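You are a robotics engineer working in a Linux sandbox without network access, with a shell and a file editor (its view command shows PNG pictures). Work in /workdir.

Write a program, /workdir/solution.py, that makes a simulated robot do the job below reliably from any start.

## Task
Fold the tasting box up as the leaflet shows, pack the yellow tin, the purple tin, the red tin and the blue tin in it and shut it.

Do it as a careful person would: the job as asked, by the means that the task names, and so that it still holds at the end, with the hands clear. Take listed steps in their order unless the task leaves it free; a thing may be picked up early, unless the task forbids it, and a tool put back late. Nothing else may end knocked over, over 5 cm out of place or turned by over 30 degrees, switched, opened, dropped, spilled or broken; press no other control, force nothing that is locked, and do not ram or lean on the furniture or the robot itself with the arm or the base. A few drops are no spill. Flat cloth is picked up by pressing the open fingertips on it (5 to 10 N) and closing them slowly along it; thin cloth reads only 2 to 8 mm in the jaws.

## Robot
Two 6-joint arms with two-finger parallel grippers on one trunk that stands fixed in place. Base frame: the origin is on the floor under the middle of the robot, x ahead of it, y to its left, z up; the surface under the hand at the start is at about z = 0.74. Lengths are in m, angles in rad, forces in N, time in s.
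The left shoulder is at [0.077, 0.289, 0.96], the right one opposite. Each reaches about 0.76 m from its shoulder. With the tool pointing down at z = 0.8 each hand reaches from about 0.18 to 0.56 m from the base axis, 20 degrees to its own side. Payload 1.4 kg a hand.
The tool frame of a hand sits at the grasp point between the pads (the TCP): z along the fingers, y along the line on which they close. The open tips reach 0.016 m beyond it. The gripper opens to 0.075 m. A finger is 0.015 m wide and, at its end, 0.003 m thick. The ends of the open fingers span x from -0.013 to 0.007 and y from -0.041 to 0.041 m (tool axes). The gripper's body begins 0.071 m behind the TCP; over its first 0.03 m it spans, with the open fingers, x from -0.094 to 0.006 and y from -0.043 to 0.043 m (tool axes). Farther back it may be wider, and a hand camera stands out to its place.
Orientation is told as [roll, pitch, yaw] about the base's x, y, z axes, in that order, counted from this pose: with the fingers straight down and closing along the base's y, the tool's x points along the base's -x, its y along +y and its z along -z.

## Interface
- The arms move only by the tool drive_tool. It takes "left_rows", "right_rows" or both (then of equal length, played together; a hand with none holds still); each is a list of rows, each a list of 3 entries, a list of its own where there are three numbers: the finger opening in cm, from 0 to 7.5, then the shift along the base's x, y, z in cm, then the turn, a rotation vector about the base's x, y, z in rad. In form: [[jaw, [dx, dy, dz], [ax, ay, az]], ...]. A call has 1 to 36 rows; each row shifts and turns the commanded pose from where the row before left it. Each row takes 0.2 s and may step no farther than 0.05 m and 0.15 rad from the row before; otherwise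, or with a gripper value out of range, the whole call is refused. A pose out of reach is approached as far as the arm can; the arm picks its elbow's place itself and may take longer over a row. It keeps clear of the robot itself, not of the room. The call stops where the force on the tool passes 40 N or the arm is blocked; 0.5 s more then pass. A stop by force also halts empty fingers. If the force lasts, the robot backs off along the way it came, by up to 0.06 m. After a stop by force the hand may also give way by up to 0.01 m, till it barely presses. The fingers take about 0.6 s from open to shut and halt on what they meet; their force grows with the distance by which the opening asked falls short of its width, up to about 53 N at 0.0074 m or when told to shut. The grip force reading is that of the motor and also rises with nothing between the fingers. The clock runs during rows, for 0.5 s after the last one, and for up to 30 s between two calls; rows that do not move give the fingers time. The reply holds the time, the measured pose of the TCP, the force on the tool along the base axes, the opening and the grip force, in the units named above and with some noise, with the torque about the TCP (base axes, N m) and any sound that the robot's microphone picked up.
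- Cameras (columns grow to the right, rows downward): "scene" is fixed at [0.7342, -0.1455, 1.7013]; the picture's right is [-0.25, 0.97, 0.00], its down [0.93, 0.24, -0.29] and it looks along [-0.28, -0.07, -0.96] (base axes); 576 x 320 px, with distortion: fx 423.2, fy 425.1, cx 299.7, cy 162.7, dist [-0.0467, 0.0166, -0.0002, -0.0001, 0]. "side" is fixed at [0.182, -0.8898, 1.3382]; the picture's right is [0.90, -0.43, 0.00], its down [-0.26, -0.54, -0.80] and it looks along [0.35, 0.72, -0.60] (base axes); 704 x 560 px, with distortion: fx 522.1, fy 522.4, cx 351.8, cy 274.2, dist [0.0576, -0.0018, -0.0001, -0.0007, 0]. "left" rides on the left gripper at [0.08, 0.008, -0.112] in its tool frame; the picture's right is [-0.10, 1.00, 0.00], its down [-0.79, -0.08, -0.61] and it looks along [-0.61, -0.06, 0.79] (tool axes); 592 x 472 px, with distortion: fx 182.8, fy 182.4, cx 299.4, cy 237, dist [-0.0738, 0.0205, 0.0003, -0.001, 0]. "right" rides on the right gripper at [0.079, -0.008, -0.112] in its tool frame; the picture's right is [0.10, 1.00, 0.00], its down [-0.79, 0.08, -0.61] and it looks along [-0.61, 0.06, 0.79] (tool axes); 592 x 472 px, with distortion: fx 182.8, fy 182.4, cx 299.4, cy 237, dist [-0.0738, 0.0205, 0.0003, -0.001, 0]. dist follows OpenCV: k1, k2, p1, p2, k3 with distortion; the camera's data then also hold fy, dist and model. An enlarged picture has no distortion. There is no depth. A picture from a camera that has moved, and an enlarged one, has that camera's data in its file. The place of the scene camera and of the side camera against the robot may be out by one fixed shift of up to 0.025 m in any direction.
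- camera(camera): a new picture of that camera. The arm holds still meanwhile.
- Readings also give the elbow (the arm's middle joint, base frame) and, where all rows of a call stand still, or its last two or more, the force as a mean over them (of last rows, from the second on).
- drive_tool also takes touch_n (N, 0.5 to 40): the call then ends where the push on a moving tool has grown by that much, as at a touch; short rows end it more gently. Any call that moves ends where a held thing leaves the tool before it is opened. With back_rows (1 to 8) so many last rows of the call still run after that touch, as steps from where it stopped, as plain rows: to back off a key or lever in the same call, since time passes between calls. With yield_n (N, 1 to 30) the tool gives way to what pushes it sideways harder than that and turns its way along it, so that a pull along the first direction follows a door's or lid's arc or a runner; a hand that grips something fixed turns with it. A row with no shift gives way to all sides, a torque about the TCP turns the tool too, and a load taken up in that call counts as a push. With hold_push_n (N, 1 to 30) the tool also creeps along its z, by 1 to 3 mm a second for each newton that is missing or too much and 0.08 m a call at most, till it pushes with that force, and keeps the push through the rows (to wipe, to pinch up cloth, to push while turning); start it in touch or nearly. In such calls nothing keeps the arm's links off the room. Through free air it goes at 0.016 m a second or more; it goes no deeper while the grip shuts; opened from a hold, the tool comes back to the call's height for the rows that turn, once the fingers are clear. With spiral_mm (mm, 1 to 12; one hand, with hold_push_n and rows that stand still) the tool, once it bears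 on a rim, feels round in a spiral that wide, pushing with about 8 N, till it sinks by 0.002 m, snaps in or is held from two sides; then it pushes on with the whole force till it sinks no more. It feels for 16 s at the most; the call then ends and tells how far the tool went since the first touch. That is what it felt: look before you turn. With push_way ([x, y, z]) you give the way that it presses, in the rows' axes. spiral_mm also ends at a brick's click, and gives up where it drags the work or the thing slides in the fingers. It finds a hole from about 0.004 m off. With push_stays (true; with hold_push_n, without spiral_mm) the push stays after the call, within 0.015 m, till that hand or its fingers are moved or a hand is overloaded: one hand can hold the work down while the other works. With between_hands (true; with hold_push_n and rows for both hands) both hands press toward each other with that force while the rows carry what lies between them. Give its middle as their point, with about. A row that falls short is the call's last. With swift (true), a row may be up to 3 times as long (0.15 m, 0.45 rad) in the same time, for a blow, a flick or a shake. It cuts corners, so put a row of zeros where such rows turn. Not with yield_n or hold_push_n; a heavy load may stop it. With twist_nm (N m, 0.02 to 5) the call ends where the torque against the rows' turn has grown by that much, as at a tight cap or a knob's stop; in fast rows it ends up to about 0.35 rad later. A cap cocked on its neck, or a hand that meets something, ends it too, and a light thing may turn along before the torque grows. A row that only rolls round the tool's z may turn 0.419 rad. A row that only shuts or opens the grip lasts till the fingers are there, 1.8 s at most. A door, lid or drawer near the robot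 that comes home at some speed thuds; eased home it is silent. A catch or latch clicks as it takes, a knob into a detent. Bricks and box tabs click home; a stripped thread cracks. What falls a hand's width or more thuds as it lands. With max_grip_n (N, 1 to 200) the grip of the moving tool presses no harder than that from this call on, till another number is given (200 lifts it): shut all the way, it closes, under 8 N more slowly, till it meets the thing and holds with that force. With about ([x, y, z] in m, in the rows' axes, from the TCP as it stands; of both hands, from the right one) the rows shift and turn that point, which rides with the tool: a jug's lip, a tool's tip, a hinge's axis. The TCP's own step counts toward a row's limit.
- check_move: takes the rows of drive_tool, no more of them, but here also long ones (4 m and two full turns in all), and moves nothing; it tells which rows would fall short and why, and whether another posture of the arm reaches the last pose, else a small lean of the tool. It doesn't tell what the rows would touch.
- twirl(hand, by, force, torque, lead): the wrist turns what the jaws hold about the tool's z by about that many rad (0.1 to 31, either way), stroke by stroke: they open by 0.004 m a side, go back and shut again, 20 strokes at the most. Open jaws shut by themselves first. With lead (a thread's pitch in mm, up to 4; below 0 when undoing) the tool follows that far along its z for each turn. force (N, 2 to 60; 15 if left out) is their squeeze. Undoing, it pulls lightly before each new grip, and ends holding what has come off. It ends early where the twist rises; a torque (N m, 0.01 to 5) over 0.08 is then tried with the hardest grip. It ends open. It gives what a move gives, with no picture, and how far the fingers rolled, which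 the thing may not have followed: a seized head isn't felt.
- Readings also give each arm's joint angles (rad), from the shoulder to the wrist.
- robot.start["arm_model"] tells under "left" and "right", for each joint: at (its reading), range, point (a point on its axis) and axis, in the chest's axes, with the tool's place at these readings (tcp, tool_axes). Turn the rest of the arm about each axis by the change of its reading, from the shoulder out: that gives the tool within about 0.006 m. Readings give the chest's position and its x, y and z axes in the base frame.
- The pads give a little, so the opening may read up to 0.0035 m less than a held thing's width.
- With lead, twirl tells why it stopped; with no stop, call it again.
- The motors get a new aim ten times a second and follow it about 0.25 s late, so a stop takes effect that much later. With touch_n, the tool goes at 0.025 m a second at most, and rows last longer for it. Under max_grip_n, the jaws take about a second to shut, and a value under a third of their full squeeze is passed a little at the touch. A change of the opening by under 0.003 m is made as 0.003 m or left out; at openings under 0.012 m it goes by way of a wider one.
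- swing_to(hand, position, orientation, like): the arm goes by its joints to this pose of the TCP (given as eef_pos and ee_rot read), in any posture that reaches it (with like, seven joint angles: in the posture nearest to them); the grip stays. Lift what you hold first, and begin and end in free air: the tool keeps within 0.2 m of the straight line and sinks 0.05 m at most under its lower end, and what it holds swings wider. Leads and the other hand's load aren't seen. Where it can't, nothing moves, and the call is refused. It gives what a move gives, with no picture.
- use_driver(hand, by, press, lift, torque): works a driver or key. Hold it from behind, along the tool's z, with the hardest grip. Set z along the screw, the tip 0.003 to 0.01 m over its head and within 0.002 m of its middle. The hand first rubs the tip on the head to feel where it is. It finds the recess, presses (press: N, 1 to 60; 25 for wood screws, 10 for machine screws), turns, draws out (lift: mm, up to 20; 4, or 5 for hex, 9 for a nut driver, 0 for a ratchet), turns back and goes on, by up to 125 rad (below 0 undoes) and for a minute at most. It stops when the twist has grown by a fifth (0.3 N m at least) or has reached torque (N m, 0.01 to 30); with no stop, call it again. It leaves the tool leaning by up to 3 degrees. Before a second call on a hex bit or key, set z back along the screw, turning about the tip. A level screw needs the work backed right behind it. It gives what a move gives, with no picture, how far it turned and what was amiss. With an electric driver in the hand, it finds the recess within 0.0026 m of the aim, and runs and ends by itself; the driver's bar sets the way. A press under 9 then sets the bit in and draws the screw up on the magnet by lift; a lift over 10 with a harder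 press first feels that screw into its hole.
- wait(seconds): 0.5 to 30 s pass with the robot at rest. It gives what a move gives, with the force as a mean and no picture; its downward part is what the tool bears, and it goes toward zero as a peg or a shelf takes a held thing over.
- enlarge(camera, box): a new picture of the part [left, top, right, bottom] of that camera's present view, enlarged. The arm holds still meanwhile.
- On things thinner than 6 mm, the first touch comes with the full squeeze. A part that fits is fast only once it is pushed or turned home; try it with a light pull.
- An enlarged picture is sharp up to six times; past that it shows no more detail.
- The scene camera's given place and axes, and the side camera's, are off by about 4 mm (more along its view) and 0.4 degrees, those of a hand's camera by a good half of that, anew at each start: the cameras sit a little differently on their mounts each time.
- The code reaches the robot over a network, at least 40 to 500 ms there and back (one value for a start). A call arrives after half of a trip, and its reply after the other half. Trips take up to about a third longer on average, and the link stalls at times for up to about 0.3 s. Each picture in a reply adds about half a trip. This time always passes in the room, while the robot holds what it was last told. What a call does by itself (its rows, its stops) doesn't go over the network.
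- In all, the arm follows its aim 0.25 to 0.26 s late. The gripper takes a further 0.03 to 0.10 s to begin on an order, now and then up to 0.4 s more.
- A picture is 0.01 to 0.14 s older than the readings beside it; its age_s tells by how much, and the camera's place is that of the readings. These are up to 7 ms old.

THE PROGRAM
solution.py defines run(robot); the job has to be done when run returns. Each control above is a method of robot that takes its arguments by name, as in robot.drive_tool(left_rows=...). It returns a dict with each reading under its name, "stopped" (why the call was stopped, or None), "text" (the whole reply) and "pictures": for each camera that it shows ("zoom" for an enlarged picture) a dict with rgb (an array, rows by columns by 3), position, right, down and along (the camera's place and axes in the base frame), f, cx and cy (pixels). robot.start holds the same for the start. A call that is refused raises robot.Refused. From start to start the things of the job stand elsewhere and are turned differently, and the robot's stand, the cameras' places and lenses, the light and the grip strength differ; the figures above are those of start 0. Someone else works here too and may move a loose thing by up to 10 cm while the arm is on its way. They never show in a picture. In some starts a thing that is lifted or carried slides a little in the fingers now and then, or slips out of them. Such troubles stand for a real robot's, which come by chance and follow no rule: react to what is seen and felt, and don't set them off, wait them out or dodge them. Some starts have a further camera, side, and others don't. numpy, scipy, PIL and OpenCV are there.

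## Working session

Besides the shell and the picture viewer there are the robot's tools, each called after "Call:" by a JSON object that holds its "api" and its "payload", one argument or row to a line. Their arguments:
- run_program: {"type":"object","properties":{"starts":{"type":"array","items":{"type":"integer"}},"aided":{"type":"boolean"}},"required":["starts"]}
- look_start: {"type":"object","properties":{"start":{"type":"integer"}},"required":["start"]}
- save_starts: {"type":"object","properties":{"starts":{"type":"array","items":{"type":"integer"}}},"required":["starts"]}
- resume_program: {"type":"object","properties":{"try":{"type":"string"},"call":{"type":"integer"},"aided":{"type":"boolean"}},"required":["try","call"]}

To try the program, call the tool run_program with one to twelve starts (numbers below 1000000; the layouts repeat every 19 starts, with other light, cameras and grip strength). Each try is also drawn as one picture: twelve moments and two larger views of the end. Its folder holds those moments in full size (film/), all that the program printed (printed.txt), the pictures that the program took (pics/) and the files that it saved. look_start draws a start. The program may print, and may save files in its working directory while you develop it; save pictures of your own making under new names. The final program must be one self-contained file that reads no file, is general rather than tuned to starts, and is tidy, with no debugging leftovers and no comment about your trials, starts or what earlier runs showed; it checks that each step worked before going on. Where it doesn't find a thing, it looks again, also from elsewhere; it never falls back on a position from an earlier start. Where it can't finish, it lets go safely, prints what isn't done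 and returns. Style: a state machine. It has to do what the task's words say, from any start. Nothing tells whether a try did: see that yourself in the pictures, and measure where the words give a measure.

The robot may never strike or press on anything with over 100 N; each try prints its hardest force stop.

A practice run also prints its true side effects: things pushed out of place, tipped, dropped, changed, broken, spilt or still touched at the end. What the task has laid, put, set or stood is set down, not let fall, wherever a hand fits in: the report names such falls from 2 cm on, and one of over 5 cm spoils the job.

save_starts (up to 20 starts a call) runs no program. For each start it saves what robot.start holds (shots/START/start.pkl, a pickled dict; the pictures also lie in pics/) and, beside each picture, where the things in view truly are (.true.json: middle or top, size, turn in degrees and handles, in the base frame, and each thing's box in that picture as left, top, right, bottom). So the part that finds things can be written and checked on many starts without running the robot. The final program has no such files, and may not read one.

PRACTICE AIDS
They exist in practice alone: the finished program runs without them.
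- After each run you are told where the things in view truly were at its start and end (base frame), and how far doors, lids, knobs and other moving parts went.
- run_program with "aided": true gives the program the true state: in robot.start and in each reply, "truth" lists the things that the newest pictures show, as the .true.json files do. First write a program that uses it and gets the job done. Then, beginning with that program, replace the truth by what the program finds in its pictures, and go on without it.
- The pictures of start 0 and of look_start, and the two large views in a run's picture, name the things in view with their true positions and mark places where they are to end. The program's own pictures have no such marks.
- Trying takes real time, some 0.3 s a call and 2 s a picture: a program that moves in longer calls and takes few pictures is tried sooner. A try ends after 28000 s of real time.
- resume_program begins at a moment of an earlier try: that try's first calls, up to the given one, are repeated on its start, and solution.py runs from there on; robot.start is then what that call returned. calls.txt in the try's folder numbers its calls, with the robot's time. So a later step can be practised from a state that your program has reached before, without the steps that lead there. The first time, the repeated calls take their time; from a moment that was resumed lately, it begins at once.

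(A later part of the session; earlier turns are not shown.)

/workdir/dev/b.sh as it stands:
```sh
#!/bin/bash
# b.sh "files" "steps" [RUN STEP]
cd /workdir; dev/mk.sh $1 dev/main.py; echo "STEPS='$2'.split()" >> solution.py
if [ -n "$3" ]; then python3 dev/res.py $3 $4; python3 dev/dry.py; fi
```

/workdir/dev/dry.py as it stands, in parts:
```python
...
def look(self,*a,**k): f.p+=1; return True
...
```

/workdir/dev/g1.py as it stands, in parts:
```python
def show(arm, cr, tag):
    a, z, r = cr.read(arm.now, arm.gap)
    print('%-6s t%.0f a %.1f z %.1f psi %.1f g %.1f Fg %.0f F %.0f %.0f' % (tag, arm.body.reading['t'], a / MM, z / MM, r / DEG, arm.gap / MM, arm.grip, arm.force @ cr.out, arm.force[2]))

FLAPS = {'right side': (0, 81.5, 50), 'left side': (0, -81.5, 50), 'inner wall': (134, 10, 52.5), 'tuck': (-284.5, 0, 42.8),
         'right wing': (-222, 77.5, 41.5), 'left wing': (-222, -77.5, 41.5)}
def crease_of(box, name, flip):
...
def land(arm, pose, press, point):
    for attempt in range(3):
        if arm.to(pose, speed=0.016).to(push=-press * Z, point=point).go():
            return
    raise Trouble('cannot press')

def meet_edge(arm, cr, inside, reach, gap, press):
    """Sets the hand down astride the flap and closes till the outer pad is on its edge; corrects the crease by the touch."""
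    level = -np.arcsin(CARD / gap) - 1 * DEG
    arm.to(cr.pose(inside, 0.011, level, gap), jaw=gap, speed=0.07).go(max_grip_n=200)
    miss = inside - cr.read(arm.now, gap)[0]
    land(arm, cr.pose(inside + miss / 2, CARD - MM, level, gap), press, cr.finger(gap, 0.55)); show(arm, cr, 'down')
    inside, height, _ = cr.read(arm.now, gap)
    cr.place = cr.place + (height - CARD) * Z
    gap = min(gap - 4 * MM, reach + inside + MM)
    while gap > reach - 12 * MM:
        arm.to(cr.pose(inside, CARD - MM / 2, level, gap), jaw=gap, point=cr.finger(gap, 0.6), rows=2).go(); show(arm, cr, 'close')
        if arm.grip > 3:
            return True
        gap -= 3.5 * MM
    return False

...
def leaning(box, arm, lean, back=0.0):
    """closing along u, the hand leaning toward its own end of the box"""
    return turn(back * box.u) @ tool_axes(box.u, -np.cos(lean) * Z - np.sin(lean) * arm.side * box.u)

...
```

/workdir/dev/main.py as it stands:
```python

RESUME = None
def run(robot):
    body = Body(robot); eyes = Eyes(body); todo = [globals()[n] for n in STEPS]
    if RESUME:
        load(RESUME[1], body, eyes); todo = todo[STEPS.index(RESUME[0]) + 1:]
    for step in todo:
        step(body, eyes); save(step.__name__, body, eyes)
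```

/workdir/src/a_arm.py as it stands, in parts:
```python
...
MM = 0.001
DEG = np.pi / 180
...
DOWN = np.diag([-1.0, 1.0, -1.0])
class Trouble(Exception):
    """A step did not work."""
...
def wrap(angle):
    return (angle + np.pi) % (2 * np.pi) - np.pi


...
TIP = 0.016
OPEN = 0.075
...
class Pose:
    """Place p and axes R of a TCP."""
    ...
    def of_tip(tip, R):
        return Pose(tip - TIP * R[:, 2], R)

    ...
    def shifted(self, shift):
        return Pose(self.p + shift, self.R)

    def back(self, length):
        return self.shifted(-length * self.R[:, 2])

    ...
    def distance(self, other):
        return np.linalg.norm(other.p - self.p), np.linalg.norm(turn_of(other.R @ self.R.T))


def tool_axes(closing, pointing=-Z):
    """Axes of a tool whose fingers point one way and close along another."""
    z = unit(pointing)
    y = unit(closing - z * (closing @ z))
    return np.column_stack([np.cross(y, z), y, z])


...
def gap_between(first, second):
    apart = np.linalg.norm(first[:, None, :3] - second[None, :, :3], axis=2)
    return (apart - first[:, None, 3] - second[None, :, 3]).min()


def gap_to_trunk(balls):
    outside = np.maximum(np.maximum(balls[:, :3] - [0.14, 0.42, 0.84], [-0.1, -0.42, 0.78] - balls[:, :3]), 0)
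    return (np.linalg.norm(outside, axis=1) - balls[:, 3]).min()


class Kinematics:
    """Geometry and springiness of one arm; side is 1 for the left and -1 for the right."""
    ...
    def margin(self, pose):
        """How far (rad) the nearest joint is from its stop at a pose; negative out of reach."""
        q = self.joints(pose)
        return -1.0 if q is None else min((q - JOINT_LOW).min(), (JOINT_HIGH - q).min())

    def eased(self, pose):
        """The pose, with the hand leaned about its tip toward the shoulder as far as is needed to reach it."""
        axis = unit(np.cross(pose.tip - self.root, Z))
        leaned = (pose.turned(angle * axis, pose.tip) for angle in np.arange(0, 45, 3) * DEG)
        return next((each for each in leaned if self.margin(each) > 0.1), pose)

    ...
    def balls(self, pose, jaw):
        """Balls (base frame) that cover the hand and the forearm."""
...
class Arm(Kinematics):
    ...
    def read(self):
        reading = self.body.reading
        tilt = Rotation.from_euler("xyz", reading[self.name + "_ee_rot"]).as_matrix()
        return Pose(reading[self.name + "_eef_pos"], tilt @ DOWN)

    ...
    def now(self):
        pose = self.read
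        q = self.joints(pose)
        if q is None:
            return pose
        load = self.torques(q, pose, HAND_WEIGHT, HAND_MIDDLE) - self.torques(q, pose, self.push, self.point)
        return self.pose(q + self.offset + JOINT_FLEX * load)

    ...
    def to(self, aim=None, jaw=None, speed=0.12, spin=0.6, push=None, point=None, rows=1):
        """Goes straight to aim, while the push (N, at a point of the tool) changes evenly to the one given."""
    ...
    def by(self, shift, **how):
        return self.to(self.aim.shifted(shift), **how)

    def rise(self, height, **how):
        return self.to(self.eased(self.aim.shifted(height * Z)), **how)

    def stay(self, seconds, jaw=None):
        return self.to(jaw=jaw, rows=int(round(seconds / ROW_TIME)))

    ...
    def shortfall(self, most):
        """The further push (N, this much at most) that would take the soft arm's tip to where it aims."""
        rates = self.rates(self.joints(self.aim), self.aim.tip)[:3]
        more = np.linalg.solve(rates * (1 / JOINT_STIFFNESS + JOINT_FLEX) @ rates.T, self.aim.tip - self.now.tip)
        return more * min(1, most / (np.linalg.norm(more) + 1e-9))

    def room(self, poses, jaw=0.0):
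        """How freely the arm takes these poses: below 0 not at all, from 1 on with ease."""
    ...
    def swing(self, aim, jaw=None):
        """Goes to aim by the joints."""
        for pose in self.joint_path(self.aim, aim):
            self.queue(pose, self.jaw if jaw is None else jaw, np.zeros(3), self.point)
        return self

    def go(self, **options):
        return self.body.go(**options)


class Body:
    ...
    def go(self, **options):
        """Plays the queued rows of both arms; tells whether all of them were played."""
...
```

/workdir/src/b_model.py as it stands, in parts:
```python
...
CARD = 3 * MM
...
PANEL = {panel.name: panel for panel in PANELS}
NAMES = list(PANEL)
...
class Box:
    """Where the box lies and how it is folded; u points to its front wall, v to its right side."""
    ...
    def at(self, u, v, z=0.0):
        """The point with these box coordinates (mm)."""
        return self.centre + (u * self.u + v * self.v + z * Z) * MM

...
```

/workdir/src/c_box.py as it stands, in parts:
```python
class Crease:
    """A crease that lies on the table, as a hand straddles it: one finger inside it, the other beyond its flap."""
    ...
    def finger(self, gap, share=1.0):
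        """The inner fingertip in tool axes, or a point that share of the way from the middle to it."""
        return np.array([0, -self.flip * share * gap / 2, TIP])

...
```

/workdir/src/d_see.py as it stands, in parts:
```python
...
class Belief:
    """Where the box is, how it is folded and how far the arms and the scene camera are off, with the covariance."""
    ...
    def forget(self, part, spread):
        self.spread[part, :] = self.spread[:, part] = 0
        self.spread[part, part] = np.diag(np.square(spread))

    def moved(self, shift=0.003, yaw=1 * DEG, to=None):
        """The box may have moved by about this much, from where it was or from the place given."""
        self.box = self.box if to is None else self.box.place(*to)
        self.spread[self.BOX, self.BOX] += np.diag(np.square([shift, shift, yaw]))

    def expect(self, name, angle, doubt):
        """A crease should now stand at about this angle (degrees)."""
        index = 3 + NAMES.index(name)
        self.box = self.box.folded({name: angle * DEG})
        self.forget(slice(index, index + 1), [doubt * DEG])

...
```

Call:
{"api": "run_program", "payload": {
  "starts": [7],
  "aided": true
}}

```text
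start 7: the program ran to its end; ended at 143 s after 79 calls; force stops 0; side effects: none; picture: runs/038_start7/film.png
truly, at the start (base frame, m): tasting box middle [0.398, -0.071, 0.741], turned 160.0 degrees; tin middle [0.63, 0.222, 0.756], turned 114.0 degrees; tasting box inside top [0.397, -0.072, 0.743], turned 160.0 degrees; tin middle [0.432, 0.213, 0.756], turned -101.0 degrees; tin middle [0.398, 0.382, 0.756], turned 32.0 degrees; tin middle [0.54, 0.317, 0.756], turned -172.0 degrees; tasting box right side middle [0.297, -0.034, 0.741], turned to -0.0 degrees (shut 90.0, open 0.0); tasting box right back ear middle [0.261, -0.134, 0.741], turned to 0.0 degrees (shut 90.0, open 0.0); tasting box right front ear middle [0.334, 0.067, 0.741], turned to -0.0 degrees (shut 90.0, open 0.0); tasting box back wall middle [0.361, -0.171, 0.741], turned to -0.0 degrees (shut 90.0, open 0.0); tasting box front wall middle [0.434, 0.03, 0.741], turned to -0.0 degrees (shut 90.0, open 0.0); tasting box right lid wing middle [0.235, -0.237, 0.741], turned to 0.0 degrees (shut 90.0, open 0.0); tasting box wall top middle [0.444, 0.056, 0.741], turned to -0.0 degrees (shut 90.0, open 0.0); tasting box inner wall middle [0.453, 0.083, 0.741], turned to -0.0 degrees (shut 90.0, open 0.0); tasting box lid middle [0.327, -0.267, 0.741], turned to -0.0 degrees (shut 90.0, open 0.0); tasting box left side middle [0.498, -0.107, 0.741], turned to -0.0 degrees (shut 90.0, open 0.0)
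truly, at the end (base frame, m): tasting box middle [0.357, -0.077, 0.742], turned 179.0 degrees; tin middle [0.63, 0.222, 0.756], turned 114.0 degrees; tasting box inside top [0.357, -0.079, 0.743], turned 179.0 degrees; tin middle [0.432, 0.213, 0.756], turned -101.0 degrees; tin middle [0.398, 0.382, 0.756], turned 32.0 degrees; tin middle [0.54, 0.317, 0.756], turned -172.0 degrees; tasting box left side middle [0.447, -0.078, 0.765], turned to 69.0 degrees (shut 90.0, open 0.0); tasting box left back ear middle [0.446, -0.185, 0.765], turned to 0.7 degrees (shut 90.0, open 0.0); tasting box left front ear middle [0.448, 0.029, 0.765], turned to 0.3 degrees (shut 90.0, open 0.0); tasting box right side middle [0.268, -0.076, 0.766], turned to 74.5 degrees (shut 90.0, open 0.0); tasting box back wall middle [0.355, -0.184, 0.742], turned to -0.0 degrees (shut 90.0, open 0.0); tasting box front wall middle [0.358, 0.029, 0.742], turned to 0.1 degrees (shut 90.0, open 0.0); tasting box wall top middle [0.358, 0.058, 0.742], turned to -0.0 degrees (shut 90.0, open 0.0); tasting box right back ear middle [0.267, -0.183, 0.765], turned to -1.2 degrees (shut 90.0, open 0.0); tasting box right front ear middle [0.269, 0.031, 0.765], turned to -1.0 degrees (shut 90.0, open 0.0); tasting box inner wall middle [0.359, 0.086, 0.742], turned to -0.0 degrees (shut 90.0, open 0.0)
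truly, parts that move: tasting box right side turns from 90 (shut) to 0 (open) degrees: -0 at the start, -0 to 135.9 on the way, 74.5 at the end; tasting box right back ear turns from 90 (shut) to 0 (open) degrees: 0 at the start, -1.9 to 0 on the way, -1.2 at the end; tasting box right front ear turns from 90 (shut) to 0 (open) degrees: -0 at the start, -1.9 to -0 on the way, -1 at the end; tasting box back wall turns from 90 (shut) to 0 (open) degrees: -0 at the start, -0.3 to 1 on the way, -0 at the end; tasting box front wall turns from 90 (shut) to 0 (open) degrees: -0 at the start, -0 to 0.2 on the way, 0.1 at the end; tasting box right lid wing turns from 90 (shut) to 0 (open) degrees: 0 at the start, 0 to 0 on the way, 0 at the end; tasting box wall top turns from 90 (shut) to 0 (open) degrees: -0 at the start, -0 to -0 on the way, -0 at the end; tasting box inner wall turns from 90 (shut) to 0 (open) degrees: -0 at the start, -0 to -0 on the way, -0 at the end
thing left the tool; the commanded pose is now the measured one ['stopped in row 3 (right hand): the held thing left the tool; the commanded pose is now the measured one']
drawn  t47 a 20.6 z 39.8 psi 23.3 g 2.2 Fg 54 F 3 1
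   radius 41.514585687741324
drag   t51 a 5.0 z 41.5 psi -0.9 g 2.4 Fg 34 F 0 0
over   t57 a 30.4 z 14.3 psi 40.4 g 4.3 Fg 7 F 6 11
      true ls=1.2 rs=135.9 ([0.366, -0.08, 0.741], 0)
   lag -1.9979910746040774 [  0.     0.   -12.51]
   lag -1.8931173103874377 [  0.      0.    -12.047]
over   t63 a 30.6 z 14.4 psi 40.2 g 4.3 Fg 8 F 1 10
      true ls=1.2 rs=135.6 ([0.367, -0.08, 0.741], 0)
  look5 r q0.97 0.368 -0.082 88 err -6 -1 -1 tilt 0 rs=76~1/75
SAVED side1 t68.9
  look6 r q0.89 0.369 -0.083 88 err -5 -2 -1 tilt 0 
down   t76 a 17.7 z 0.3 psi -2.4 g 75.1 Fg 0 F -1 25
close  t77 a 15.2 z 2.8 psi -2.5 g 69.7 Fg 4 F -1 25
roll   t87 a 1.5 z 4.5 psi 36.9 g 45.6 Fg 15 F 2 22
  look7 r q0.86 0.368 -0.082 89 err -5 -1 -0 tilt 0 ls=17~2/17
down   t95 a 3.2 z -0.4 psi -2.8 g 63.7 Fg 0 F -3 13
close  t96 a -0.2 z 3.5 psi -2.9 g 51.6 Fg 0 F 3 14
close  t97 a -0.2 z 3.3 psi -2.9 g 49.1 Fg 2 F 3 14
close  t99 a -1.8 z 3.2 psi -2.6 g 46.2 Fg 6 F 2 14
STOP t100 stopped in row 2 (right hand): the held thing left the tool; the commanded pose is now the measured one ['stopped in row 2 (right hand): the held thing left the tool; the commanded pose is now the measured one']
lost   t100 a -9.9 z 14.2 psi 0.0 g 40.2 Fg 0 F -2 1
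  look8 r q0.90 0.369 -0.080 89 err -5 -0 -0 tilt 0 ls=12~2/14
down   t107 a 5.3 z 1.1 psi -4.6 g 64.5 Fg 0 F -1 16
close  t108 a -2.6 z 1.5 psi -2.5 g 55.6 Fg 0 F 4 16
close  t109 a -2.1 z 1.1 psi -2.7 g 51.6 Fg 0 F 3 17
close  t110 a -2.1 z 1.0 psi -2.8 g 48.3 Fg 0 F 1 16
close  t112 a -2.3 z 1.3 psi -2.9 g 45.9 Fg 8 F 2 15
STOP t126 stopped in row 3 (right hand): the held thing left the tool; the commanded pose is now the measured one ['stopped in row 3 (right hand): the held thing left the tool; the commanded pose is now the measured one']
drawn  t127 a 28.8 z 29.6 psi 22.5 g 2.2 Fg 54 F 0 -0
   radius 30.21984519389636
over   t131 a 44.6 z 3.8 psi 37.2 g 7.3 Fg 0 F -3 17
      true ls=118.8 rs=74.5 ([0.332, -0.087, 0.741], 0)
   lag -5.47278949997243 [  0.     0.   -11.77]
   lag -5.302489961963364 [  0.      0.    -10.579]
over   t137 a 44.3 z 3.9 psi 37.4 g 7.6 Fg 0 F -2 13
      true ls=118.9 rs=74.5 ([0.332, -0.087, 0.741], 0)
  look9 r q0.88 0.353 -0.077 89 err -4 0 -0 tilt 0 ls=70~1/69 lfe=-4~3/0
SAVED side2 t143.0
```

```bash
cd /workdir && head -24 runs/038*/printed.txt | cut -c1-150; ls runs/038*/pics | grep png | tr '\n' ' '; cat dev/mont.py | head -30
```

```text
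  look1 s q1.00 0.390 -0.072 70 err -8 -1 -0 tilt 0 
  look2 r q0.98 0.393 -0.073 70 err -5 -2 -0 tilt 0 
SAVED begin t2.7
  look3 r q0.94 0.393 -0.072 70 err -5 -1 -0 tilt 0 
down   t11 a 17.6 z 2.3 psi -2.0 g 74.5 Fg 0 F -1 23
close  t12 a 16.0 z 2.7 psi -2.2 g 69.4 Fg 5 F -0 25
roll   t22 a 12.9 z 3.9 psi 34.6 g 39.7 Fg 0 F 0 22
  look4 r q0.92 0.392 -0.071 70 err -4 -1 -0 tilt 0 rs=13~2/11
down   t30 a 3.4 z 2.4 psi -2.6 g 64.5 Fg 0 F -1 13
close  t31 a 1.0 z 2.6 psi -2.8 g 53.7 Fg 1 F 1 15
close  t32 a -0.8 z 2.6 psi -2.9 g 50.5 Fg 6 F 0 13
STOP t46 stopped in row 3 (right hand): the held thing left the tool; the commanded pose is now the measured one ['stopped in row 3 (right hand): the 
drawn  t47 a 20.6 z 39.8 psi 23.3 g 2.2 Fg 54 F 3 1
   radius 41.514585687741324
drag   t51 a 5.0 z 41.5 psi -0.9 g 2.4 Fg 34 F 0 0
over   t57 a 30.4 z 14.3 psi 40.4 g 4.3 Fg 7 F 6 11
      true ls=1.2 rs=135.9 ([0.366, -0.08, 0.741], 0)
   lag -1.9979910746040774 [  0.     0.   -12.51]
   lag -1.8931173103874377 [  0.      0.    -12.047]
over   t63 a 30.6 z 14.4 psi 40.2 g 4.3 Fg 8 F 1 10
      true ls=1.2 rs=135.6 ([0.367, -0.08, 0.741], 0)
  look5 r q0.97 0.368 -0.082 88 err -6 -1 -1 tilt 0 rs=76~1/75
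SAVED side1 t68.9
  look6 r q0.89 0.369 -0.083 88 err -5 -2 -1 tilt 0 
000_left.png 000_right.png 000_scene.png 000_side.png 002_scene.png 003_right.png 005_right.png 016_right.png 039_right.png 043_right.png 047_right.png 049_right.png 060_right.png 071_right.png 092_right.png 095_right.png 099_right.png import sys, glob, cv2, numpy as np
# usage: mont.py out cols width files...
out=sys.argv[1]; cols=int(sys.argv[2]); W=int(sys.argv[3]); fs=sys.argv[4:]
ims=[]
for f in fs:
    im=cv2.imread(f); im=cv2.resize(im,(W,int(im.shape[0]*W/im.shape[1])),interpolation=cv2.INTER_AREA if W<im.shape[1] else cv2.INTER_CUBIC)
    im=(255*(im/255.)**0.7).astype(np.uint8)
    cv2.putText(im,f.split('/')[-1][:-4],(3,14),0,0.5,(0,255,255),1); ims.append(im)
H=max(i.shape[0] for i in ims)
ims=[np.vstack([i,np.zeros((H-i.shape[0],W,3),np.uint8)]) for i in ims]
while len(ims)%cols: ims.append(ims[0]*0)
cv2.imwrite(out,np.vstack([np.hstack(ims[i:i+cols]) for i in range(0,len(ims),cols)]))
```

```bash
cd /workdir && cat > dev/feas3.py <<'E'
exec(''.join(open('/workdir/'+f).read() for f in('src/a_arm.py','src/b_model.py','src/c_box.py')))
np.set_printoptions(precision=0,suppress=True,linewidth=170)
L,R=Kinematics(1),Kinematics(-1)
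def path(box,u,v,length,s,lean,gap,out=None):
    out=s*box.v if out is None else out; P=[]
    flip=1 if np.cross(out,-Z)@(-Y if abs(out@X)>.5 else -X)>0 else -1
    A=tool_axes(flip*out,-np.cos(lean)*Z+np.sin(lean)*box.u)
    for i,z in((-length-8,2),(-length*.7,25),(0,length-12),(length-16,17)):
        P.append(Pose.of_tip(box.at(u,v,z)-i*MM*out-out*gap/2,A))
    return P
for name,cx,cy,uc,vc,ln in(('side',.35,-.085,0,81.5,50),('side',.35,-.03,0,81.5,50),('wing',.35,-.085,-215,77.5,41.5),('wing',.35,0.0,-215,77.5,41.5),('wing',.35,0.06,-215,77.5,41.5)):
  box=Box(cx,cy,88*DEG)
  for rl,ll,d in((15,40,55),(22,42,45),(25,45,35),(20,35,60),(0,40,85)):
    o=[]
    for s in(1,-1):
        P=path(box,uc-d/3,s*vc,ln,s,rl*DEG,.055)
        H=Pose.of_tip(box.at(uc+2*d/3,0,3),tool_axes(box.u,-np.cos(ll*DEG)*Z-np.sin(ll*DEG)*box.u))
        o+=[min(R.margin(p) for p in P)/DEG,min(gap_to_trunk(R.balls(p,.055)) for p in P)*1e3,min(gap_between(R.balls(p,.055),L.balls(H,0)) for p in P)*1e3]
    print(name,cy,rl,ll,d,'near m/trunk/gap, far',np.array(o),'L',round(L.margin(H)/DEG))
E
python3 dev/feas3.py
```

```text
side -0.085 15 40 55 near m/trunk/gap, far [ 35.  42.  13.  50. 119.   8.] L 55
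side -0.085 22 42 45 near m/trunk/gap, far [ 30.  42.  23.  54. 120.  16.] L 54
side -0.085 25 45 35 near m/trunk/gap, far [ 28.  42.  26.  54. 120.  18.] L 51
side -0.085 20 35 60 near m/trunk/gap, far [ 30.  42.  19.  54. 120.  14.] L 59
side -0.085 0 40 85 near m/trunk/gap, far [ 46.  43.  14.  38. 114.  12.] L 54
side -0.03 15 40 55 near m/trunk/gap, far [ 45.  42.  13.  47. 115.   8.] L 53
side -0.03 22 42 45 near m/trunk/gap, far [ 39.  42.  23.  54. 117.  16.] L 51
side -0.03 25 45 35 near m/trunk/gap, far [ 37.  42.  26.  56. 118.  18.] L 48
side -0.03 20 35 60 near m/trunk/gap, far [ 40.  42.  19.  52. 117.  14.] L 57
side -0.03 0 40 85 near m/trunk/gap, far [ 47.  43.  14.  31. 109.  12.] L 52
wing -0.085 15 40 55 near m/trunk/gap, far [ 20.  47.  13.  25. 125.   7.] L 19
wing -0.085 22 42 45 near m/trunk/gap, far [ 17.  47.  23.  21. 124.  15.] L 20
wing -0.085 25 45 35 near m/trunk/gap, far [ 15.  47.  26.  20. 124.  17.] L 22
wing -0.085 20 35 60 near m/trunk/gap, far [ 18.  47.  19.  22. 124.  13.] L 8
wing -0.085 0 40 85 near m/trunk/gap, far [ 19.  48.  14.  32. 124.  13.] L 30
wing 0.0 15 40 55 near m/trunk/gap, far [ 20.  47.  13.  39. 125.   7.] L 54
wing 0.0 22 42 45 near m/trunk/gap, far [ 18.  47.  23.  36. 125.  15.] L 54
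wing 0.0 25 45 35 near m/trunk/gap, far [ 18.  47.  26.  36. 125.  17.] L 55
wing 0.0 20 35 60 near m/trunk/gap, far [ 19.  47.  19.  37. 125.  13.] L 49
wing 0.0 0 40 85 near m/trunk/gap, far [ 26.  48.  14.  44. 123.  13.] L 59
wing 0.06 15 40 55 near m/trunk/gap, far [ 25.  47.  13.  48. 124.   7.] L 59
wing 0.06 22 42 45 near m/trunk/gap, far [ 22.  47.  23.  46. 124.  15.] L 57
wing 0.06 25 45 35 near m/trunk/gap, far [ 21.  47.  26.  45. 124.  17.] L 55
wing 0.06 20 35 60 near m/trunk/gap, far [ 22.  47.  19.  46. 124.  13.] L 62
wing 0.06 0 40 85 near m/trunk/gap, far [ 34.  48.  14.  46. 121.  13.] L 58
```

```bash
cd /workdir && python3 - <<'E'
s=open('src/b_model.py').read()
s+='''
    def gap(self, balls, names=NAMES):
        """The least distance between these balls and the named panels."""
        frames, least = self.frames(), np.inf
        for name in names:
            R, t = frames[name]
            local = (balls[:, :3] - t) @ R
            beside = np.maximum((local @ PANEL[name].normals.T - PANEL[name].limits).max(axis=1), 0)
            least = min(least, (np.hypot(beside, local[:, 2] - CARD / 2) - CARD / 2 - balls[:, 3]).min())
        return least
'''
open('src/b_model.py','w').write(s)
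E
cat > dev/h1.py <<'E'

def note(arm, tag, box=None, more=''):
    body = arm.body
    extra = [l for l in body.reading['text'].split('\n') if 'sound' in l or 'click' in l or 'heard' in l]
    A = np.eye(3) if box is None else np.array([box.u, box.v, Z])
    print('%-6s t%.0f g %.1f Fg %.0f' % (tag, body.reading['t'], arm.gap / MM, arm.grip), 'push', np.round(A @ arm.push, 1), 'F', np.round(A @ arm.force), 'off', np.round(A @ (arm.now.tip - arm.aim.tip) * 1000), more, *extra)

def show(arm, cr, tag):
    a, z, r = cr.read(arm.now, arm.gap)
    print('%-6s t%.0f a %.1f z %.1f psi %.1f g %.1f Fg %.0f F %.0f %.0f' % (tag, arm.body.reading['t'], a / MM, z / MM, r / DEG, arm.gap / MM, arm.grip, arm.force @ cr.out, arm.force[2]))

FLAPS = {'right side': (0, 81.5, 50, 1), 'left side': (0, -81.5, 50, -1), 'inner wall': (134, 10, 52.5, 1), 'tuck': (-284.5, 0, 42.8, -1),
         'right wing': (-222, 77.5, 41.5, 1), 'left wing': (-222, -77.5, 41.5, -1)}
def crease_of(box, name):
    u, v, length, flip = FLAPS[name]; out = PANEL[name].out
    return Crease(box.at(u, v), out[0] * box.u + out[1] * box.v, length * MM, flip)

LEVEL = -2.5 * DEG
SLIDING = 0.35
def land(arm, pose, press, point=TIP * Z):
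    for attempt in range(3):
        if arm.to(pose, speed=0.016).to(push=-press * Z, point=point).go():
            return
    raise Trouble('cannot press')

def leaning(box, arm, lean):
    """closing along u, the hand leaning toward its own end of the box"""
    return tool_axes(box.u, -np.cos(lean) * Z - np.sin(lean) * arm.side * box.u)

def begin(body, eyes):
    body.left.swing(Pose([0.28, 0.28, 0.92], DOWN)); body.right.swing(Pose([0.33, -0.15, 0.93], DOWN)).go()
    eyes.belief.forget(Belief.BOX, [0.02, 0.02, 0.1])
    eyes.look(None, 0.24, 64 * DEG); eyes.look(body.right)

def between(box, goal, share):
    return box.place(*(box.centre + share * (goal.centre - box.centre))[:2], box.yaw + share * wrap(goal.yaw - box.yaw))

def drag_track(arm, box, goal, spots):
    best = (-np.inf, None)
    for rank, (u, lean) in enumerate((u, lean) for lean in (10, 25, 40) for u in spots):
        track = [Pose.of_tip(each.at(u, 0, 3), leaning(between(box, goal, 0.5), arm, lean * DEG)) for each in (between(box, goal, t) for t in np.linspace(0, 1, 9))]
        merit = min(1, arm.room([track[0].shifted(0.04 * Z)] + track[::4])) - 0.02 * rank
        if merit > best[0]: best = (merit, track)
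    return best

def drag(body, eyes, goal):
    L, R = body.arms; box = eyes.box; press = 8
    tracks = {R: drag_track(R, box, goal, (-170, -110, -230, -50))[1]}
    R.swing(tracks[R][0].shifted(0.05 * Z), jaw=0).go(max_grip_n=10)
    merit, track = drag_track(L, box, goal, (110, 150, 60))
    if merit > 0.1:
        tracks[L] = track; L.swing(track[0].shifted(0.05 * Z), jaw=0)
    else:
        goal = goal.place(*goal.centre[:2], box.yaw); tracks[R] = drag_track(R, box, goal, (-50, -110, 0))[1]
    for arm, track in tracks.items():
        arm.to(track[0].shifted(0.05 * Z)).to(track[0].shifted(0.01 * Z), speed=0.08)
    body.go(max_grip_n=10)
    for arm, track in tracks.items():
        arm.to(track[0], speed=0.016).to(push=-press * Z)
    body.go()
    starts = {arm: arm.now.tip - track[0].tip for arm, track in tracks.items()}
    rows = int(max(track[0].distance(track[1])[0] for track in tracks.values()) / 0.012) + 1
    for arm, track in tracks.items():
        note(arm, 'down', box)
        way = track[-1].tip - track[-2].tip
        pull = SLIDING * press * way / (np.linalg.norm(way) + 0.5 * MM)
        for pose in track[1:]:
            arm.to(pose.shifted(starts[arm] * [1, 1, 0]), push=pull - press * Z, rows=rows, speed=9)
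    body.go()
    for arm in tracks:
        note(arm, 'drag', box); arm.to(push=arm.push + arm.shortfall(3) * [1, 1, 0], rows=3)
    body.go()
    for arm in tracks:
        note(arm, 'drag', box); arm.to(arm.now, push=-2 * Z, rows=3).to(push=0).rise(0.09)
    body.go()
    eyes.belief.moved(0.008, 3 * DEG, (*goal.centre[:2], goal.yaw))

WORK = (0.35, -0.07, 88 * DEG)
def place(body, eyes):
    for attempt in range(4):
        box = eyes.box; goal = box.place(*WORK)
        if np.linalg.norm(goal.centre - box.centre) < 0.01 and abs(goal.yaw - box.yaw) < 4 * DEG:
            break
        drag(body, eyes, goal); eyes.look(body.left)
    body.left.swing(Pose([0.28, 0.22, 0.92], DOWN)).go()

def meet_edge(arm, cr, inside, reach, gap, press):
    """Sets the hand down astride the flap and closes till the outer pad is on its edge; corrects the crease by the touch."""
    level = -np.arcsin(CARD / gap) - 1 * DEG
    arm.to(cr.pose(inside, 0.011, level, gap), jaw=gap, speed=0.07).go(max_grip_n=200)
    miss = inside - cr.read(arm.now, gap)[0]
    land(arm, cr.pose(inside + miss / 2, CARD - MM, level, gap), press, cr.finger(gap, 0.55)); show(arm, cr, 'down')
    inside, height, _ = cr.read(arm.now, gap)
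    cr.place = cr.place + (height - CARD) * Z
    gap = min(gap - 4 * MM, reach + inside + MM)
    while gap > reach - 12 * MM:
        arm.to(cr.pose(inside, CARD - MM / 2, level, gap), jaw=gap, point=cr.finger(gap, 0.6), rows=2).go()
        if arm.grip > 3:
            return True
        gap -= 3.5 * MM
    return False

def first_lift(arm, cr, top):
    L = cr.length; start = min(19 * MM, OPEN - L - 6 * MM)
    if meet_edge(arm, cr, start, L, min(OPEN, L + start + 9 * MM), 24):
        g = arm.gap; inside = cr.read(arm.now, g)[0]
        n = int(top / DEG * 0.9)
        for t in np.arange(1, n + 1) / n:
            arm.to(cr.pose(inside - 2 * MM * t, CARD, LEVEL + t * (top - LEVEL), g - t * (4 * MM) * (top / (20 * DEG)) ** 2), jaw=L - 10 * MM, spin=9, push=-24 * Z, point=cr.finger(g, min(1, 0.7 + 3 * t)))
        arm.stay(1.2).go(max_grip_n=15); show(arm, cr, 'roll')
    inside, _, roll = cr.read(arm.now, arm.gap)
    arm.to(cr.pose(inside + 4 * MM, CARD + 2 * MM, roll, OPEN), jaw=OPEN, push=0, rows=3).to(arm.eased(cr.pose(start, 0.06, LEVEL, OPEN))).go(max_grip_n=200)

def lift_flap(eyes, arm, name, top=26 * DEG):
    for attempt in range(4):
        arm.swing(arm.eased(crease_of(eyes.box, name).pose(20 * MM, 0.07, LEVEL, OPEN)), jaw=OPEN).go(max_grip_n=200)
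        eyes.look(arm)
        if eyes.box.folds[name] > 7 * DEG:
            return
        first_lift(arm, crease_of(eyes.box, name), top)
        eyes.belief.expect(name, 12, 7); eyes.belief.moved()
    raise Trouble(name)

def lift_sides(body, eyes):
    lift_flap(eyes, body.right, 'left side'); lift_flap(eyes, body.right, 'right side')

def hold_down(arm, box, u, v, lean, press):
    pose = Pose.of_tip(box.at(u, v, 3), leaning(box, arm, lean))
    arm.swing(pose.shifted(0.09 * Z), jaw=0).to(pose.shifted(0.009 * Z), speed=0.08).go(max_grip_n=10)
    land(arm, pose, press)
    arm.to(arm.aim.shifted((arm.now.tip - arm.aim.tip) * [0.5, 0.5, 0]))

def crease_moment(angle):
    """N m that a crease as wide as the box needs to bend to this angle for the first time."""
    return 0.35 * min(angle, 7 * DEG + 0.42 * angle)

def pushing(cr, angle, depth, deep):
    """Where (inside, height) the fingertip stands that pushes a flap at this angle, and its push (inward, upward)."""
    cos, sin = np.cos(angle), np.sin(angle)
    if angle < 90 * DEG:
        depth = np.interp(angle, [35 * DEG, 80 * DEG], [depth, deep])
        force = crease_moment(angle) / np.interp(angle, [70 * DEG, 90 * DEG], [cr.length, cr.length - deep])
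        return np.array([-cr.length * cos - CARD / 2 * sin, CARD / 2 * (1 - cos) + cr.length * sin - depth]), np.array([max(4.5, force), 0])
    radius = cr.length - deep
    force, drag = crease_moment(angle) / radius, 0.3 * min(1, (angle - 90 * DEG) / (30 * DEG))
    return np.array([-radius * cos - CARD / 2 * sin, CARD / 2 * (1 - cos) + radius * sin]), force * np.array([sin + drag * cos, cos - drag * sin])

def push_over(arm, holder, cr, axes, rest, top, gap=0.055):
    point, deep = cr.finger(gap, -1), 12 * MM
    def pose(place):
        return Pose.of_tip(cr.place - place[0] * cr.out + place[1] * Z - axes[:, 1] * cr.flip * gap / 2, axes)
    def reached():
        tip = arm.now.p + arm.now.R @ point - cr.place
        return np.array([-tip @ cr.out, tip[2]])
    def step(place, push, **how):
        arm.to(pose(place), push=-push[0] * cr.out + push[1] * Z, point=point, **how)
    edge = pushing(cr, rest, 0, deep)[0]; hold = holder.push
    if rest < 35 * DEG:
        start = np.array([edge[0] - 9 * MM, 2 * MM])
        arm.to(pose(start + [0, 0.05]), jaw=gap).to(pose(start + [0, 0.009]), speed=0.08).go(max_grip_n=200)
        land(arm, pose(start - [0, 2 * MM]), 3, point); low = reached()[1]; print('   landed', reached() / MM)
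        cr.place = cr.place + (low - 1.5 * MM) * Z
        step([edge[0], 2 * MM], [2, 0], speed=0.02); arm.go(); print('   at edge', reached() / MM, edge / MM)
        depth = edge[1] - reached()[1]
    else:
        depth = deep; start = pushing(cr, min(rest, 89 * DEG), deep, deep)[0] - [12 * MM, 0]
        arm.to(pose(start + [0, 0.04]), jaw=gap).to(pose(start), speed=0.08).go(max_grip_n=200)
    more = np.zeros(2); last = rest
    for stop in [a for a in np.array([40, 65, 88, 105, 122, 138]) * DEG if rest + 8 * DEG < a < top - 8 * DEG] + [top] * 3:
        count = int((stop - last) / (5 * DEG)) + 1
        for angle in np.linspace(last, stop, count + 1)[1:]:
            place, push = pushing(cr, angle, depth, deep)
            step(place, push + more, rows=1 if stop > last else 6)
            holder.to(push=hold + 0.5 * (push + more)[0] * cr.out, rows=1 if stop > last else 6)
        arm.go(); last = stop
        short = arm.shortfall(3); got = reached()
        print('   %3.0f want %.0f %.0f got %.0f %.0f push %.1f %.1f' % (stop / DEG, *(place / MM), *(got / MM), *(push + more)), 'F', np.round([arm.force @ cr.out, arm.force[2]]))
        if stop > 60 * DEG: more = more + 0.8 * np.array([-short @ cr.out, short[2]])
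    angle_(arm.body, arm, 'left side,right side,left wing,right wing,tuck')
    for share in np.linspace(1, 0, 9)[1:]:
        place = pushing(cr, 90 * DEG + share * (top - 90 * DEG), deep, deep)[0]
        step(place, share * (push + more)); holder.to(push=hold + 0.5 * share * (push + more)[0] * cr.out)
    arm.by(0.008 * cr.out).by(0.05 * Z).go()
angle_ = angle

def raise_side(body, eyes, name, v):
    L, R = body.arms; box = eyes.box
    cr = crease_of(box, name); cr.place = cr.place - 0.015 * box.u
    axes = tool_axes(cr.flip * cr.out, np.sin(25 * DEG) * box.u - np.cos(25 * DEG) * Z)
    R.swing(Pose.of_tip(cr.place + 0.01 * cr.out + 0.075 * Z - 0.01 * box.u, axes), jaw=0.055).go(max_grip_n=200)
    hold_down(L, box, 27, v, 42 * DEG, 28)
    eyes.look(R); box = eyes.box; cr = crease_of(box, name); cr.place = cr.place - 0.015 * box.u
    push_over(R, L, cr, axes, box.folds[name], 155 * DEG)
    eyes.belief.moved(); eyes.belief.expect(name, 91, 10)
    for e in ('front', 'back'): eyes.belief.expect(name.replace('side', e + ' ear'), -3, 3)
    R.swing(Pose.of_tip(box.at(-50, 0, 100), axes)); L.to(push=0).to(L.aim.back(0.02)).rise(0.06).go(); eyes.look(R)

def side1(body, eyes): raise_side(body, eyes, 'right side', 0)
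def side2(body, eyes): raise_side(body, eyes, 'left side', 45)
E
dev/b.sh "dev/h1.py" "begin place lift_sides side1 side2" 038 begin;  dev/b.sh "dev/h1.py" "begin place lift_sides side1 side2"
```

```text
/workdir/runs/038_start7 2.7
1 2.7 s drive_tool
2 2.9 s camera
3 4.2 s camera
drag   t12 g 3.0 Fg 10 push [ 0.8 -1.9 -8. ] F [-0. -1.  0.] off [ 0. -0.  0.] 
drag   t12 g 3.0 Fg 10 push [-0.7  2.6 -8. ] F [-0. -1.  1.] off [ 0.  0. -0.] 
drag   t13 g 3.0 Fg 10 push [ 0.8 -1.9 -8. ] F [-0. -1.  0.] off [ 0. -0.  0.] 
drag   t13 g 3.0 Fg 10 push [-0.7  2.6 -8. ] F [-0. -1.  1.] off [ 0.  0. -0.] 
SAVED place t16.4
SAVED lift_sides t49.2
   landed [-58.232  -0.005]
   at edge [-49.266   1.982] [-49.219  10.428]
    40 want -39 24 got -39 24 push 4.5 0.0 F [-1.  0.]
    65 want -22 35 got -23 35 push 4.5 0.0 F [-1.  0.]
    88 want -3 39 got -3 39 push 6.9 -0.0 F [-1.  0.]
   105 want 8 39 got 8 39 push 7.6 -3.3 F [-1.  0.]
   122 want 19 35 got 19 35 push 6.5 -7.4 F [-1.  0.]
   138 want 27 28 got 27 28 push 4.7 -9.9 F [-1.  0.]
   155 want 34 19 got 34 19 push 1.8 -12.0 F [-1.  0.]
   155 want 34 19 got 34 19 push 1.7 -12.0 F [-1.  0.]
   155 want 34 19 got 34 19 push 1.7 -12.0 F [-1.  0.]
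SAVED side1 t78.7
   landed [-58.207  -0.003]
   at edge [-49.165   1.972] [-49.219  10.428]
    40 want -39 24 got -39 24 push 4.5 0.0 F [1. 0.]
    65 want -22 35 got -22 35 push 4.5 0.0 F [1. 0.]
    88 want -3 39 got -3 39 push 6.8 -0.0 F [1. 0.]
   105 want 8 39 got 8 39 push 7.6 -3.3 F [1. 0.]
   122 want 19 35 got 19 35 push 6.4 -7.3 F [1. 0.]
   138 want 27 28 got 27 28 push 4.7 -9.9 F [1. 0.]
   155 want 34 19 got 34 19 push 1.7 -12.0 F [1. 0.]
   155 want 34 19 got 34 19 push 1.7 -12.0 F [1. 0.]
   155 want 34 19 got 34 19 push 1.7 -12.0 F [1. 0.]
SAVED side2 t107.2
dry: calls 55 pics 11 t 107
```

Call:
{"api": "run_program", "payload": {
  "starts": [7],
  "aided": true
}}

```text
start 7: the program ran to its end; ended at 141 s after 77 calls; force stops 0; side effects: none; picture: runs/039_start7/film.png
truly, at the start (base frame, m): tasting box middle [0.398, -0.071, 0.741], turned 160.0 degrees; tin middle [0.63, 0.222, 0.756], turned 114.0 degrees; tasting box inside top [0.397, -0.072, 0.743], turned 160.0 degrees; tin middle [0.432, 0.213, 0.756], turned -101.0 degrees; tin middle [0.398, 0.382, 0.756], turned 32.0 degrees; tin middle [0.54, 0.317, 0.756], turned -172.0 degrees; tasting box right side middle [0.297, -0.034, 0.741], turned to -0.0 degrees (shut 90.0, open 0.0); tasting box right back ear middle [0.261, -0.134, 0.741], turned to 0.0 degrees (shut 90.0, open 0.0); tasting box right front ear middle [0.334, 0.067, 0.741], turned to -0.0 degrees (shut 90.0, open 0.0); tasting box back wall middle [0.361, -0.171, 0.741], turned to -0.0 degrees (shut 90.0, open 0.0); tasting box front wall middle [0.434, 0.03, 0.741], turned to -0.0 degrees (shut 90.0, open 0.0); tasting box right lid wing middle [0.235, -0.237, 0.741], turned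 to 0.0 degrees (shut 90.0, open 0.0); tasting box wall top middle [0.444, 0.056, 0.741], turned to -0.0 degrees (shut 90.0, open 0.0); tasting box inner wall middle [0.453, 0.083, 0.741], turned to -0.0 degrees (shut 90.0, open 0.0); tasting box lid middle [0.327, -0.267, 0.741], turned to -0.0 degrees (shut 90.0, open 0.0); tasting box left side middle [0.498, -0.107, 0.741], turned to -0.0 degrees (shut 90.0, open 0.0)
truly, at the end (base frame, m): tasting box middle [0.365, -0.071, 0.742], turned 174.0 degrees; tin middle [0.63, 0.222, 0.756], turned 114.0 degrees; tasting box inside top [0.364, -0.073, 0.743], turned 174.0 degrees; tin middle [0.432, 0.213, 0.756], turned -101.0 degrees; tin middle [0.398, 0.382, 0.756], turned 32.0 degrees; tin middle [0.54, 0.317, 0.756], turned -172.0 degrees; tasting box right front ear middle [0.28, 0.045, 0.762], turned to 0.0 degrees (shut 90.0, open 0.0); tasting box right side middle [0.269, -0.062, 0.762], turned to 55.9 degrees (shut 90.0, open 0.0); tasting box front wall middle [0.375, 0.035, 0.742], turned to 0.1 degrees (shut 90.0, open 0.0); tasting box back wall middle [0.354, -0.178, 0.741], turned to -0.0 degrees (shut 90.0, open 0.0); tasting box wall top middle [0.378, 0.063, 0.742], turned to 0.1 degrees (shut 90.0, open 0.0); tasting box left back ear middle [0.441, -0.186, 0.766], turned to -1.4 degrees (shut 90.0, open 0.0); tasting box left side middle [0.451, -0.08, 0.766], turned to 78.4 degrees (shut 90.0, open 0.0); tasting box right back ear middle [0.259, -0.168, 0.762], turned to 0.0 degrees (shut 90.0, open 0.0); tasting box inner wall middle [0.38, 0.091, 0.742], turned to -0.0 degrees (shut 90.0, open 0.0); tasting box left front ear middle [0.462, 0.027, 0.766], turned to -1.4 degrees (shut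 90.0, open 0.0)
truly, parts that move: tasting box right side turns from 90 (shut) to 0 (open) degrees: -0 at the start, -0 to 114.9 on the way, 55.9 at the end; tasting box right back ear turns from 90 (shut) to 0 (open) degrees: 0 at the start, 0 to 0 on the way, 0 at the end; tasting box right front ear turns from 90 (shut) to 0 (open) degrees: -0 at the start, -0 to -0 on the way, 0 at the end; tasting box back wall turns from 90 (shut) to 0 (open) degrees: -0 at the start, -0 to -0 on the way, -0 at the end; tasting box front wall turns from 90 (shut) to 0 (open) degrees: -0 at the start, -0 to 0.1 on the way, 0.1 at the end; tasting box right lid wing turns from 90 (shut) to 0 (open) degrees: 0 at the start, 0 to 0 on the way, 0 at the end; tasting box wall top turns from 90 (shut) to 0 (open) degrees: -0 at the start, -0 to 0.1 on the way, 0.1 at the end; tasting box inner wall turns from 90 (shut) to 0 (open) degrees: -0 at the start, -0 to -0 on the way, -0 at the end
-0.064 82 err -2 2 0 tilt 0 
down   t24 g 0.0 Fg 0 push [ 0.  0. -8.] F [-1.  2.  8.] off [-2. -1. -1.] 
down   t24 g 0.0 Fg 0 push [ 0.  0. -8.] F [ 1.  2. 10.] off [-0.  0. -1.] 
drag   t27 g 0.0 Fg 0 push [-1.7  0.1 -8. ] F [ 2. -1.  7.] off [ 1. -1. -1.] 
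drag   t27 g 0.0 Fg 0 push [-0.7  2.4 -8. ] F [ 1. -6.  8.] off [  2. -15.  -0.] 
drag   t28 g 0.0 Fg 0 push [-2.   0.2 -8. ] F [1. 0. 8.] off [-2.  0. -1.] 
drag   t28 g 0.0 Fg 0 push [-1.4  4.1 -8. ] F [ 0. -6.  6.] off [-1. -2. -0.] 
  look4 l q0.95 0.356 -0.068 86 err -2 3 1 tilt 0 
SAVED place t32.9
  look5 r q0.87 0.354 -0.070 85 err -4 1 -0 tilt 0 
down   t40 a 18.7 z 1.3 psi -2.6 g 73.7 Fg 0 F -7 25
roll   t48 a 6.8 z 4.3 psi 25.3 g 41.8 Fg 0 F -1 21
  look6 r q0.88 0.354 -0.070 85 err -5 1 -0 tilt 0 ls=10~2/12
  look7 r q0.98 0.352 -0.070 85 err -7 1 -0 tilt 0 
down   t59 a 18.3 z 1.2 psi -3.3 g 74.8 Fg 0 F 1 23
roll   t68 a 3.4 z 3.9 psi 26.7 g 40.8 Fg 0 F 2 23
  look8 r q0.94 0.357 -0.070 84 err -8 1 -1 tilt 0 rs=10~2/10
SAVED lift_sides t71.8
  look9 r q0.98 0.359 -0.071 84 err -6 -0 -1 tilt 0 
   landed [-57.413   4.818]
   at edge [-48.8     2.478] [-49.427   9.198]
    40 want -39 25 got -41 22 push 4.5 0.0 F [ 4. -2.]
    65 want -22 36 got -29 34 push 4.5 0.0 F [5. 0.]
    88 want -3 39 got 18 43 push 7.4 1.0 F [4. 2.]
   105 want 8 39 got 53 43 push 6.5 -3.8 F [1. 1.]
   122 want 19 35 got 33 24 push 3.1 -7.9 F [1. 0.]
   138 want 27 28 got 19 13 push 0.2 -8.3 F [-0.  0.]
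   155 want 34 19 got 4 6 push -3.0 -8.0 F [2. 2.]
   155 want 34 19 got 11 6 push -1.6 -6.2 F [-2. -0.]
   155 want 34 19 got 19 8 push -0.9 -3.9 F [0. 0.]
      true ls=11.8 rs=56.0 ([0.365, -0.071, 0.741], 0)
  look10 r q0.94 0.360 -0.070 85 err -5 1 -0 tilt 0 rs=58~2/56
SAVED side1 t106.8
  look11 r q0.95 0.360 -0.070 85 err -5 1 -0 tilt 0 
   landed [-59.804   5.404]
   at edge [-48.394   0.937] [-49.433   9.158]
    40 want -39 24 got -40 20 push 4.5 0.0 F [ 9. -2.]
    65 want -22 35 got -26 34 push 4.5 0.0 F [7. 0.]
    88 want -3 39 got 15 36 push 7.3 0.8 F [5. 1.]
   105 want 8 39 got 29 30 push 6.1 -3.7 F [2. 2.]
   122 want 19 35 got 30 28 push 3.3 -6.7 F [4. 7.]
   138 want 27 28 got 26 24 push 0.9 -7.8 F [2. 4.]
   155 want 34 19 got 18 18 push -1.5 -7.9 F [2. 6.]
   155 want 34 19 got 19 18 push -0.0 -6.0 F [2. 4.]
   155 want 34 19 got 19 18 push 1.4 -4.1 F [7. 1.]
      true ls=134.0 rs=55.9 ([0.365, -0.071, 0.741], 0)
  look12 r q0.95 0.358 -0.069 84 err -7 2 0 tilt 0 ls=80~1/78
SAVED side2 t140.9
```

```bash
cd /workdir && cat > dev/p.sh <<'E'
#!/bin/bash
# p.sh RUN [head lines] [width]
cut -c1-${3:-150} /workdir/runs/$1*/printed.txt | head -${2:-200}
E
chmod +x dev/p.sh; dev/p.sh 039 32
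```

```text
  look1 s q1.00 0.390 -0.072 70 err -8 -1 -0 tilt 0 
  look2 r q0.98 0.393 -0.073 70 err -5 -2 -0 tilt 0 
SAVED begin t2.7
down   t12 g 0.0 Fg 0 push [ 0.  0. -8.] F [-1.  0.  8.] off [-1. -1. -1.] 
down   t12 g 0.0 Fg 0 push [ 0.  0. -8.] F [-0. -4. 10.] off [ 1. -1.  0.] 
drag   t14 g 0.0 Fg 0 push [ 0.8 -1.9 -8. ] F [-0.  4.  5.] off [ 1.  2. -0.] 
drag   t14 g 0.0 Fg 0 push [-0.7  2.6 -8. ] F [ 0. -6.  8.] off [  2. -18.   1.] 
drag   t16 g 0.0 Fg 0 push [ 0.5 -2.1 -8. ] F [0. 3. 4.] off [ 1. -0. -0.] 
drag   t16 g 0.0 Fg 0 push [-1.3  4.5 -8. ] F [ 0. -8.  6.] off [-1.  0.  1.] 
  look3 l q0.96 0.369 -0.064 82 err -2 2 0 tilt 0 
down   t24 g 0.0 Fg 0 push [ 0.  0. -8.] F [-1.  2.  8.] off [-2. -1. -1.] 
down   t24 g 0.0 Fg 0 push [ 0.  0. -8.] F [ 1.  2. 10.] off [-0.  0. -1.] 
drag   t27 g 0.0 Fg 0 push [-1.7  0.1 -8. ] F [ 2. -1.  7.] off [ 1. -1. -1.] 
drag   t27 g 0.0 Fg 0 push [-0.7  2.4 -8. ] F [ 1. -6.  8.] off [  2. -15.  -0.] 
drag   t28 g 0.0 Fg 0 push [-2.   0.2 -8. ] F [1. 0. 8.] off [-2.  0. -1.] 
drag   t28 g 0.0 Fg 0 push [-1.4  4.1 -8. ] F [ 0. -6.  6.] off [-1. -2. -0.] 
  look4 l q0.95 0.356 -0.068 86 err -2 3 1 tilt 0 
SAVED place t32.9
  look5 r q0.87 0.354 -0.070 85 err -4 1 -0 tilt 0 
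down   t40 a 18.7 z 1.3 psi -2.6 g 73.7 Fg 0 F -7 25
roll   t48 a 6.8 z 4.3 psi 25.3 g 41.8 Fg 0 F -1 21
  look6 r q0.88 0.354 -0.070 85 err -5 1 -0 tilt 0 ls=10~2/12
  look7 r q0.98 0.352 -0.070 85 err -7 1 -0 tilt 0 
down   t59 a 18.3 z 1.2 psi -3.3 g 74.8 Fg 0 F 1 23
roll   t68 a 3.4 z 3.9 psi 26.7 g 40.8 Fg 0 F 2 23
  look8 r q0.94 0.357 -0.070 84 err -8 1 -1 tilt 0 rs=10~2/10
SAVED lift_sides t71.8
  look9 r q0.98 0.359 -0.071 84 err -6 -0 -1 tilt 0 
   landed [-57.413   4.818]
   at edge [-48.8     2.478] [-49.427   9.198]
    40 want -39 25 got -41 22 push 4.5 0.0 F [ 4. -2.]
    65 want -22 36 got -29 34 push 4.5 0.0 F [5. 0.]
```

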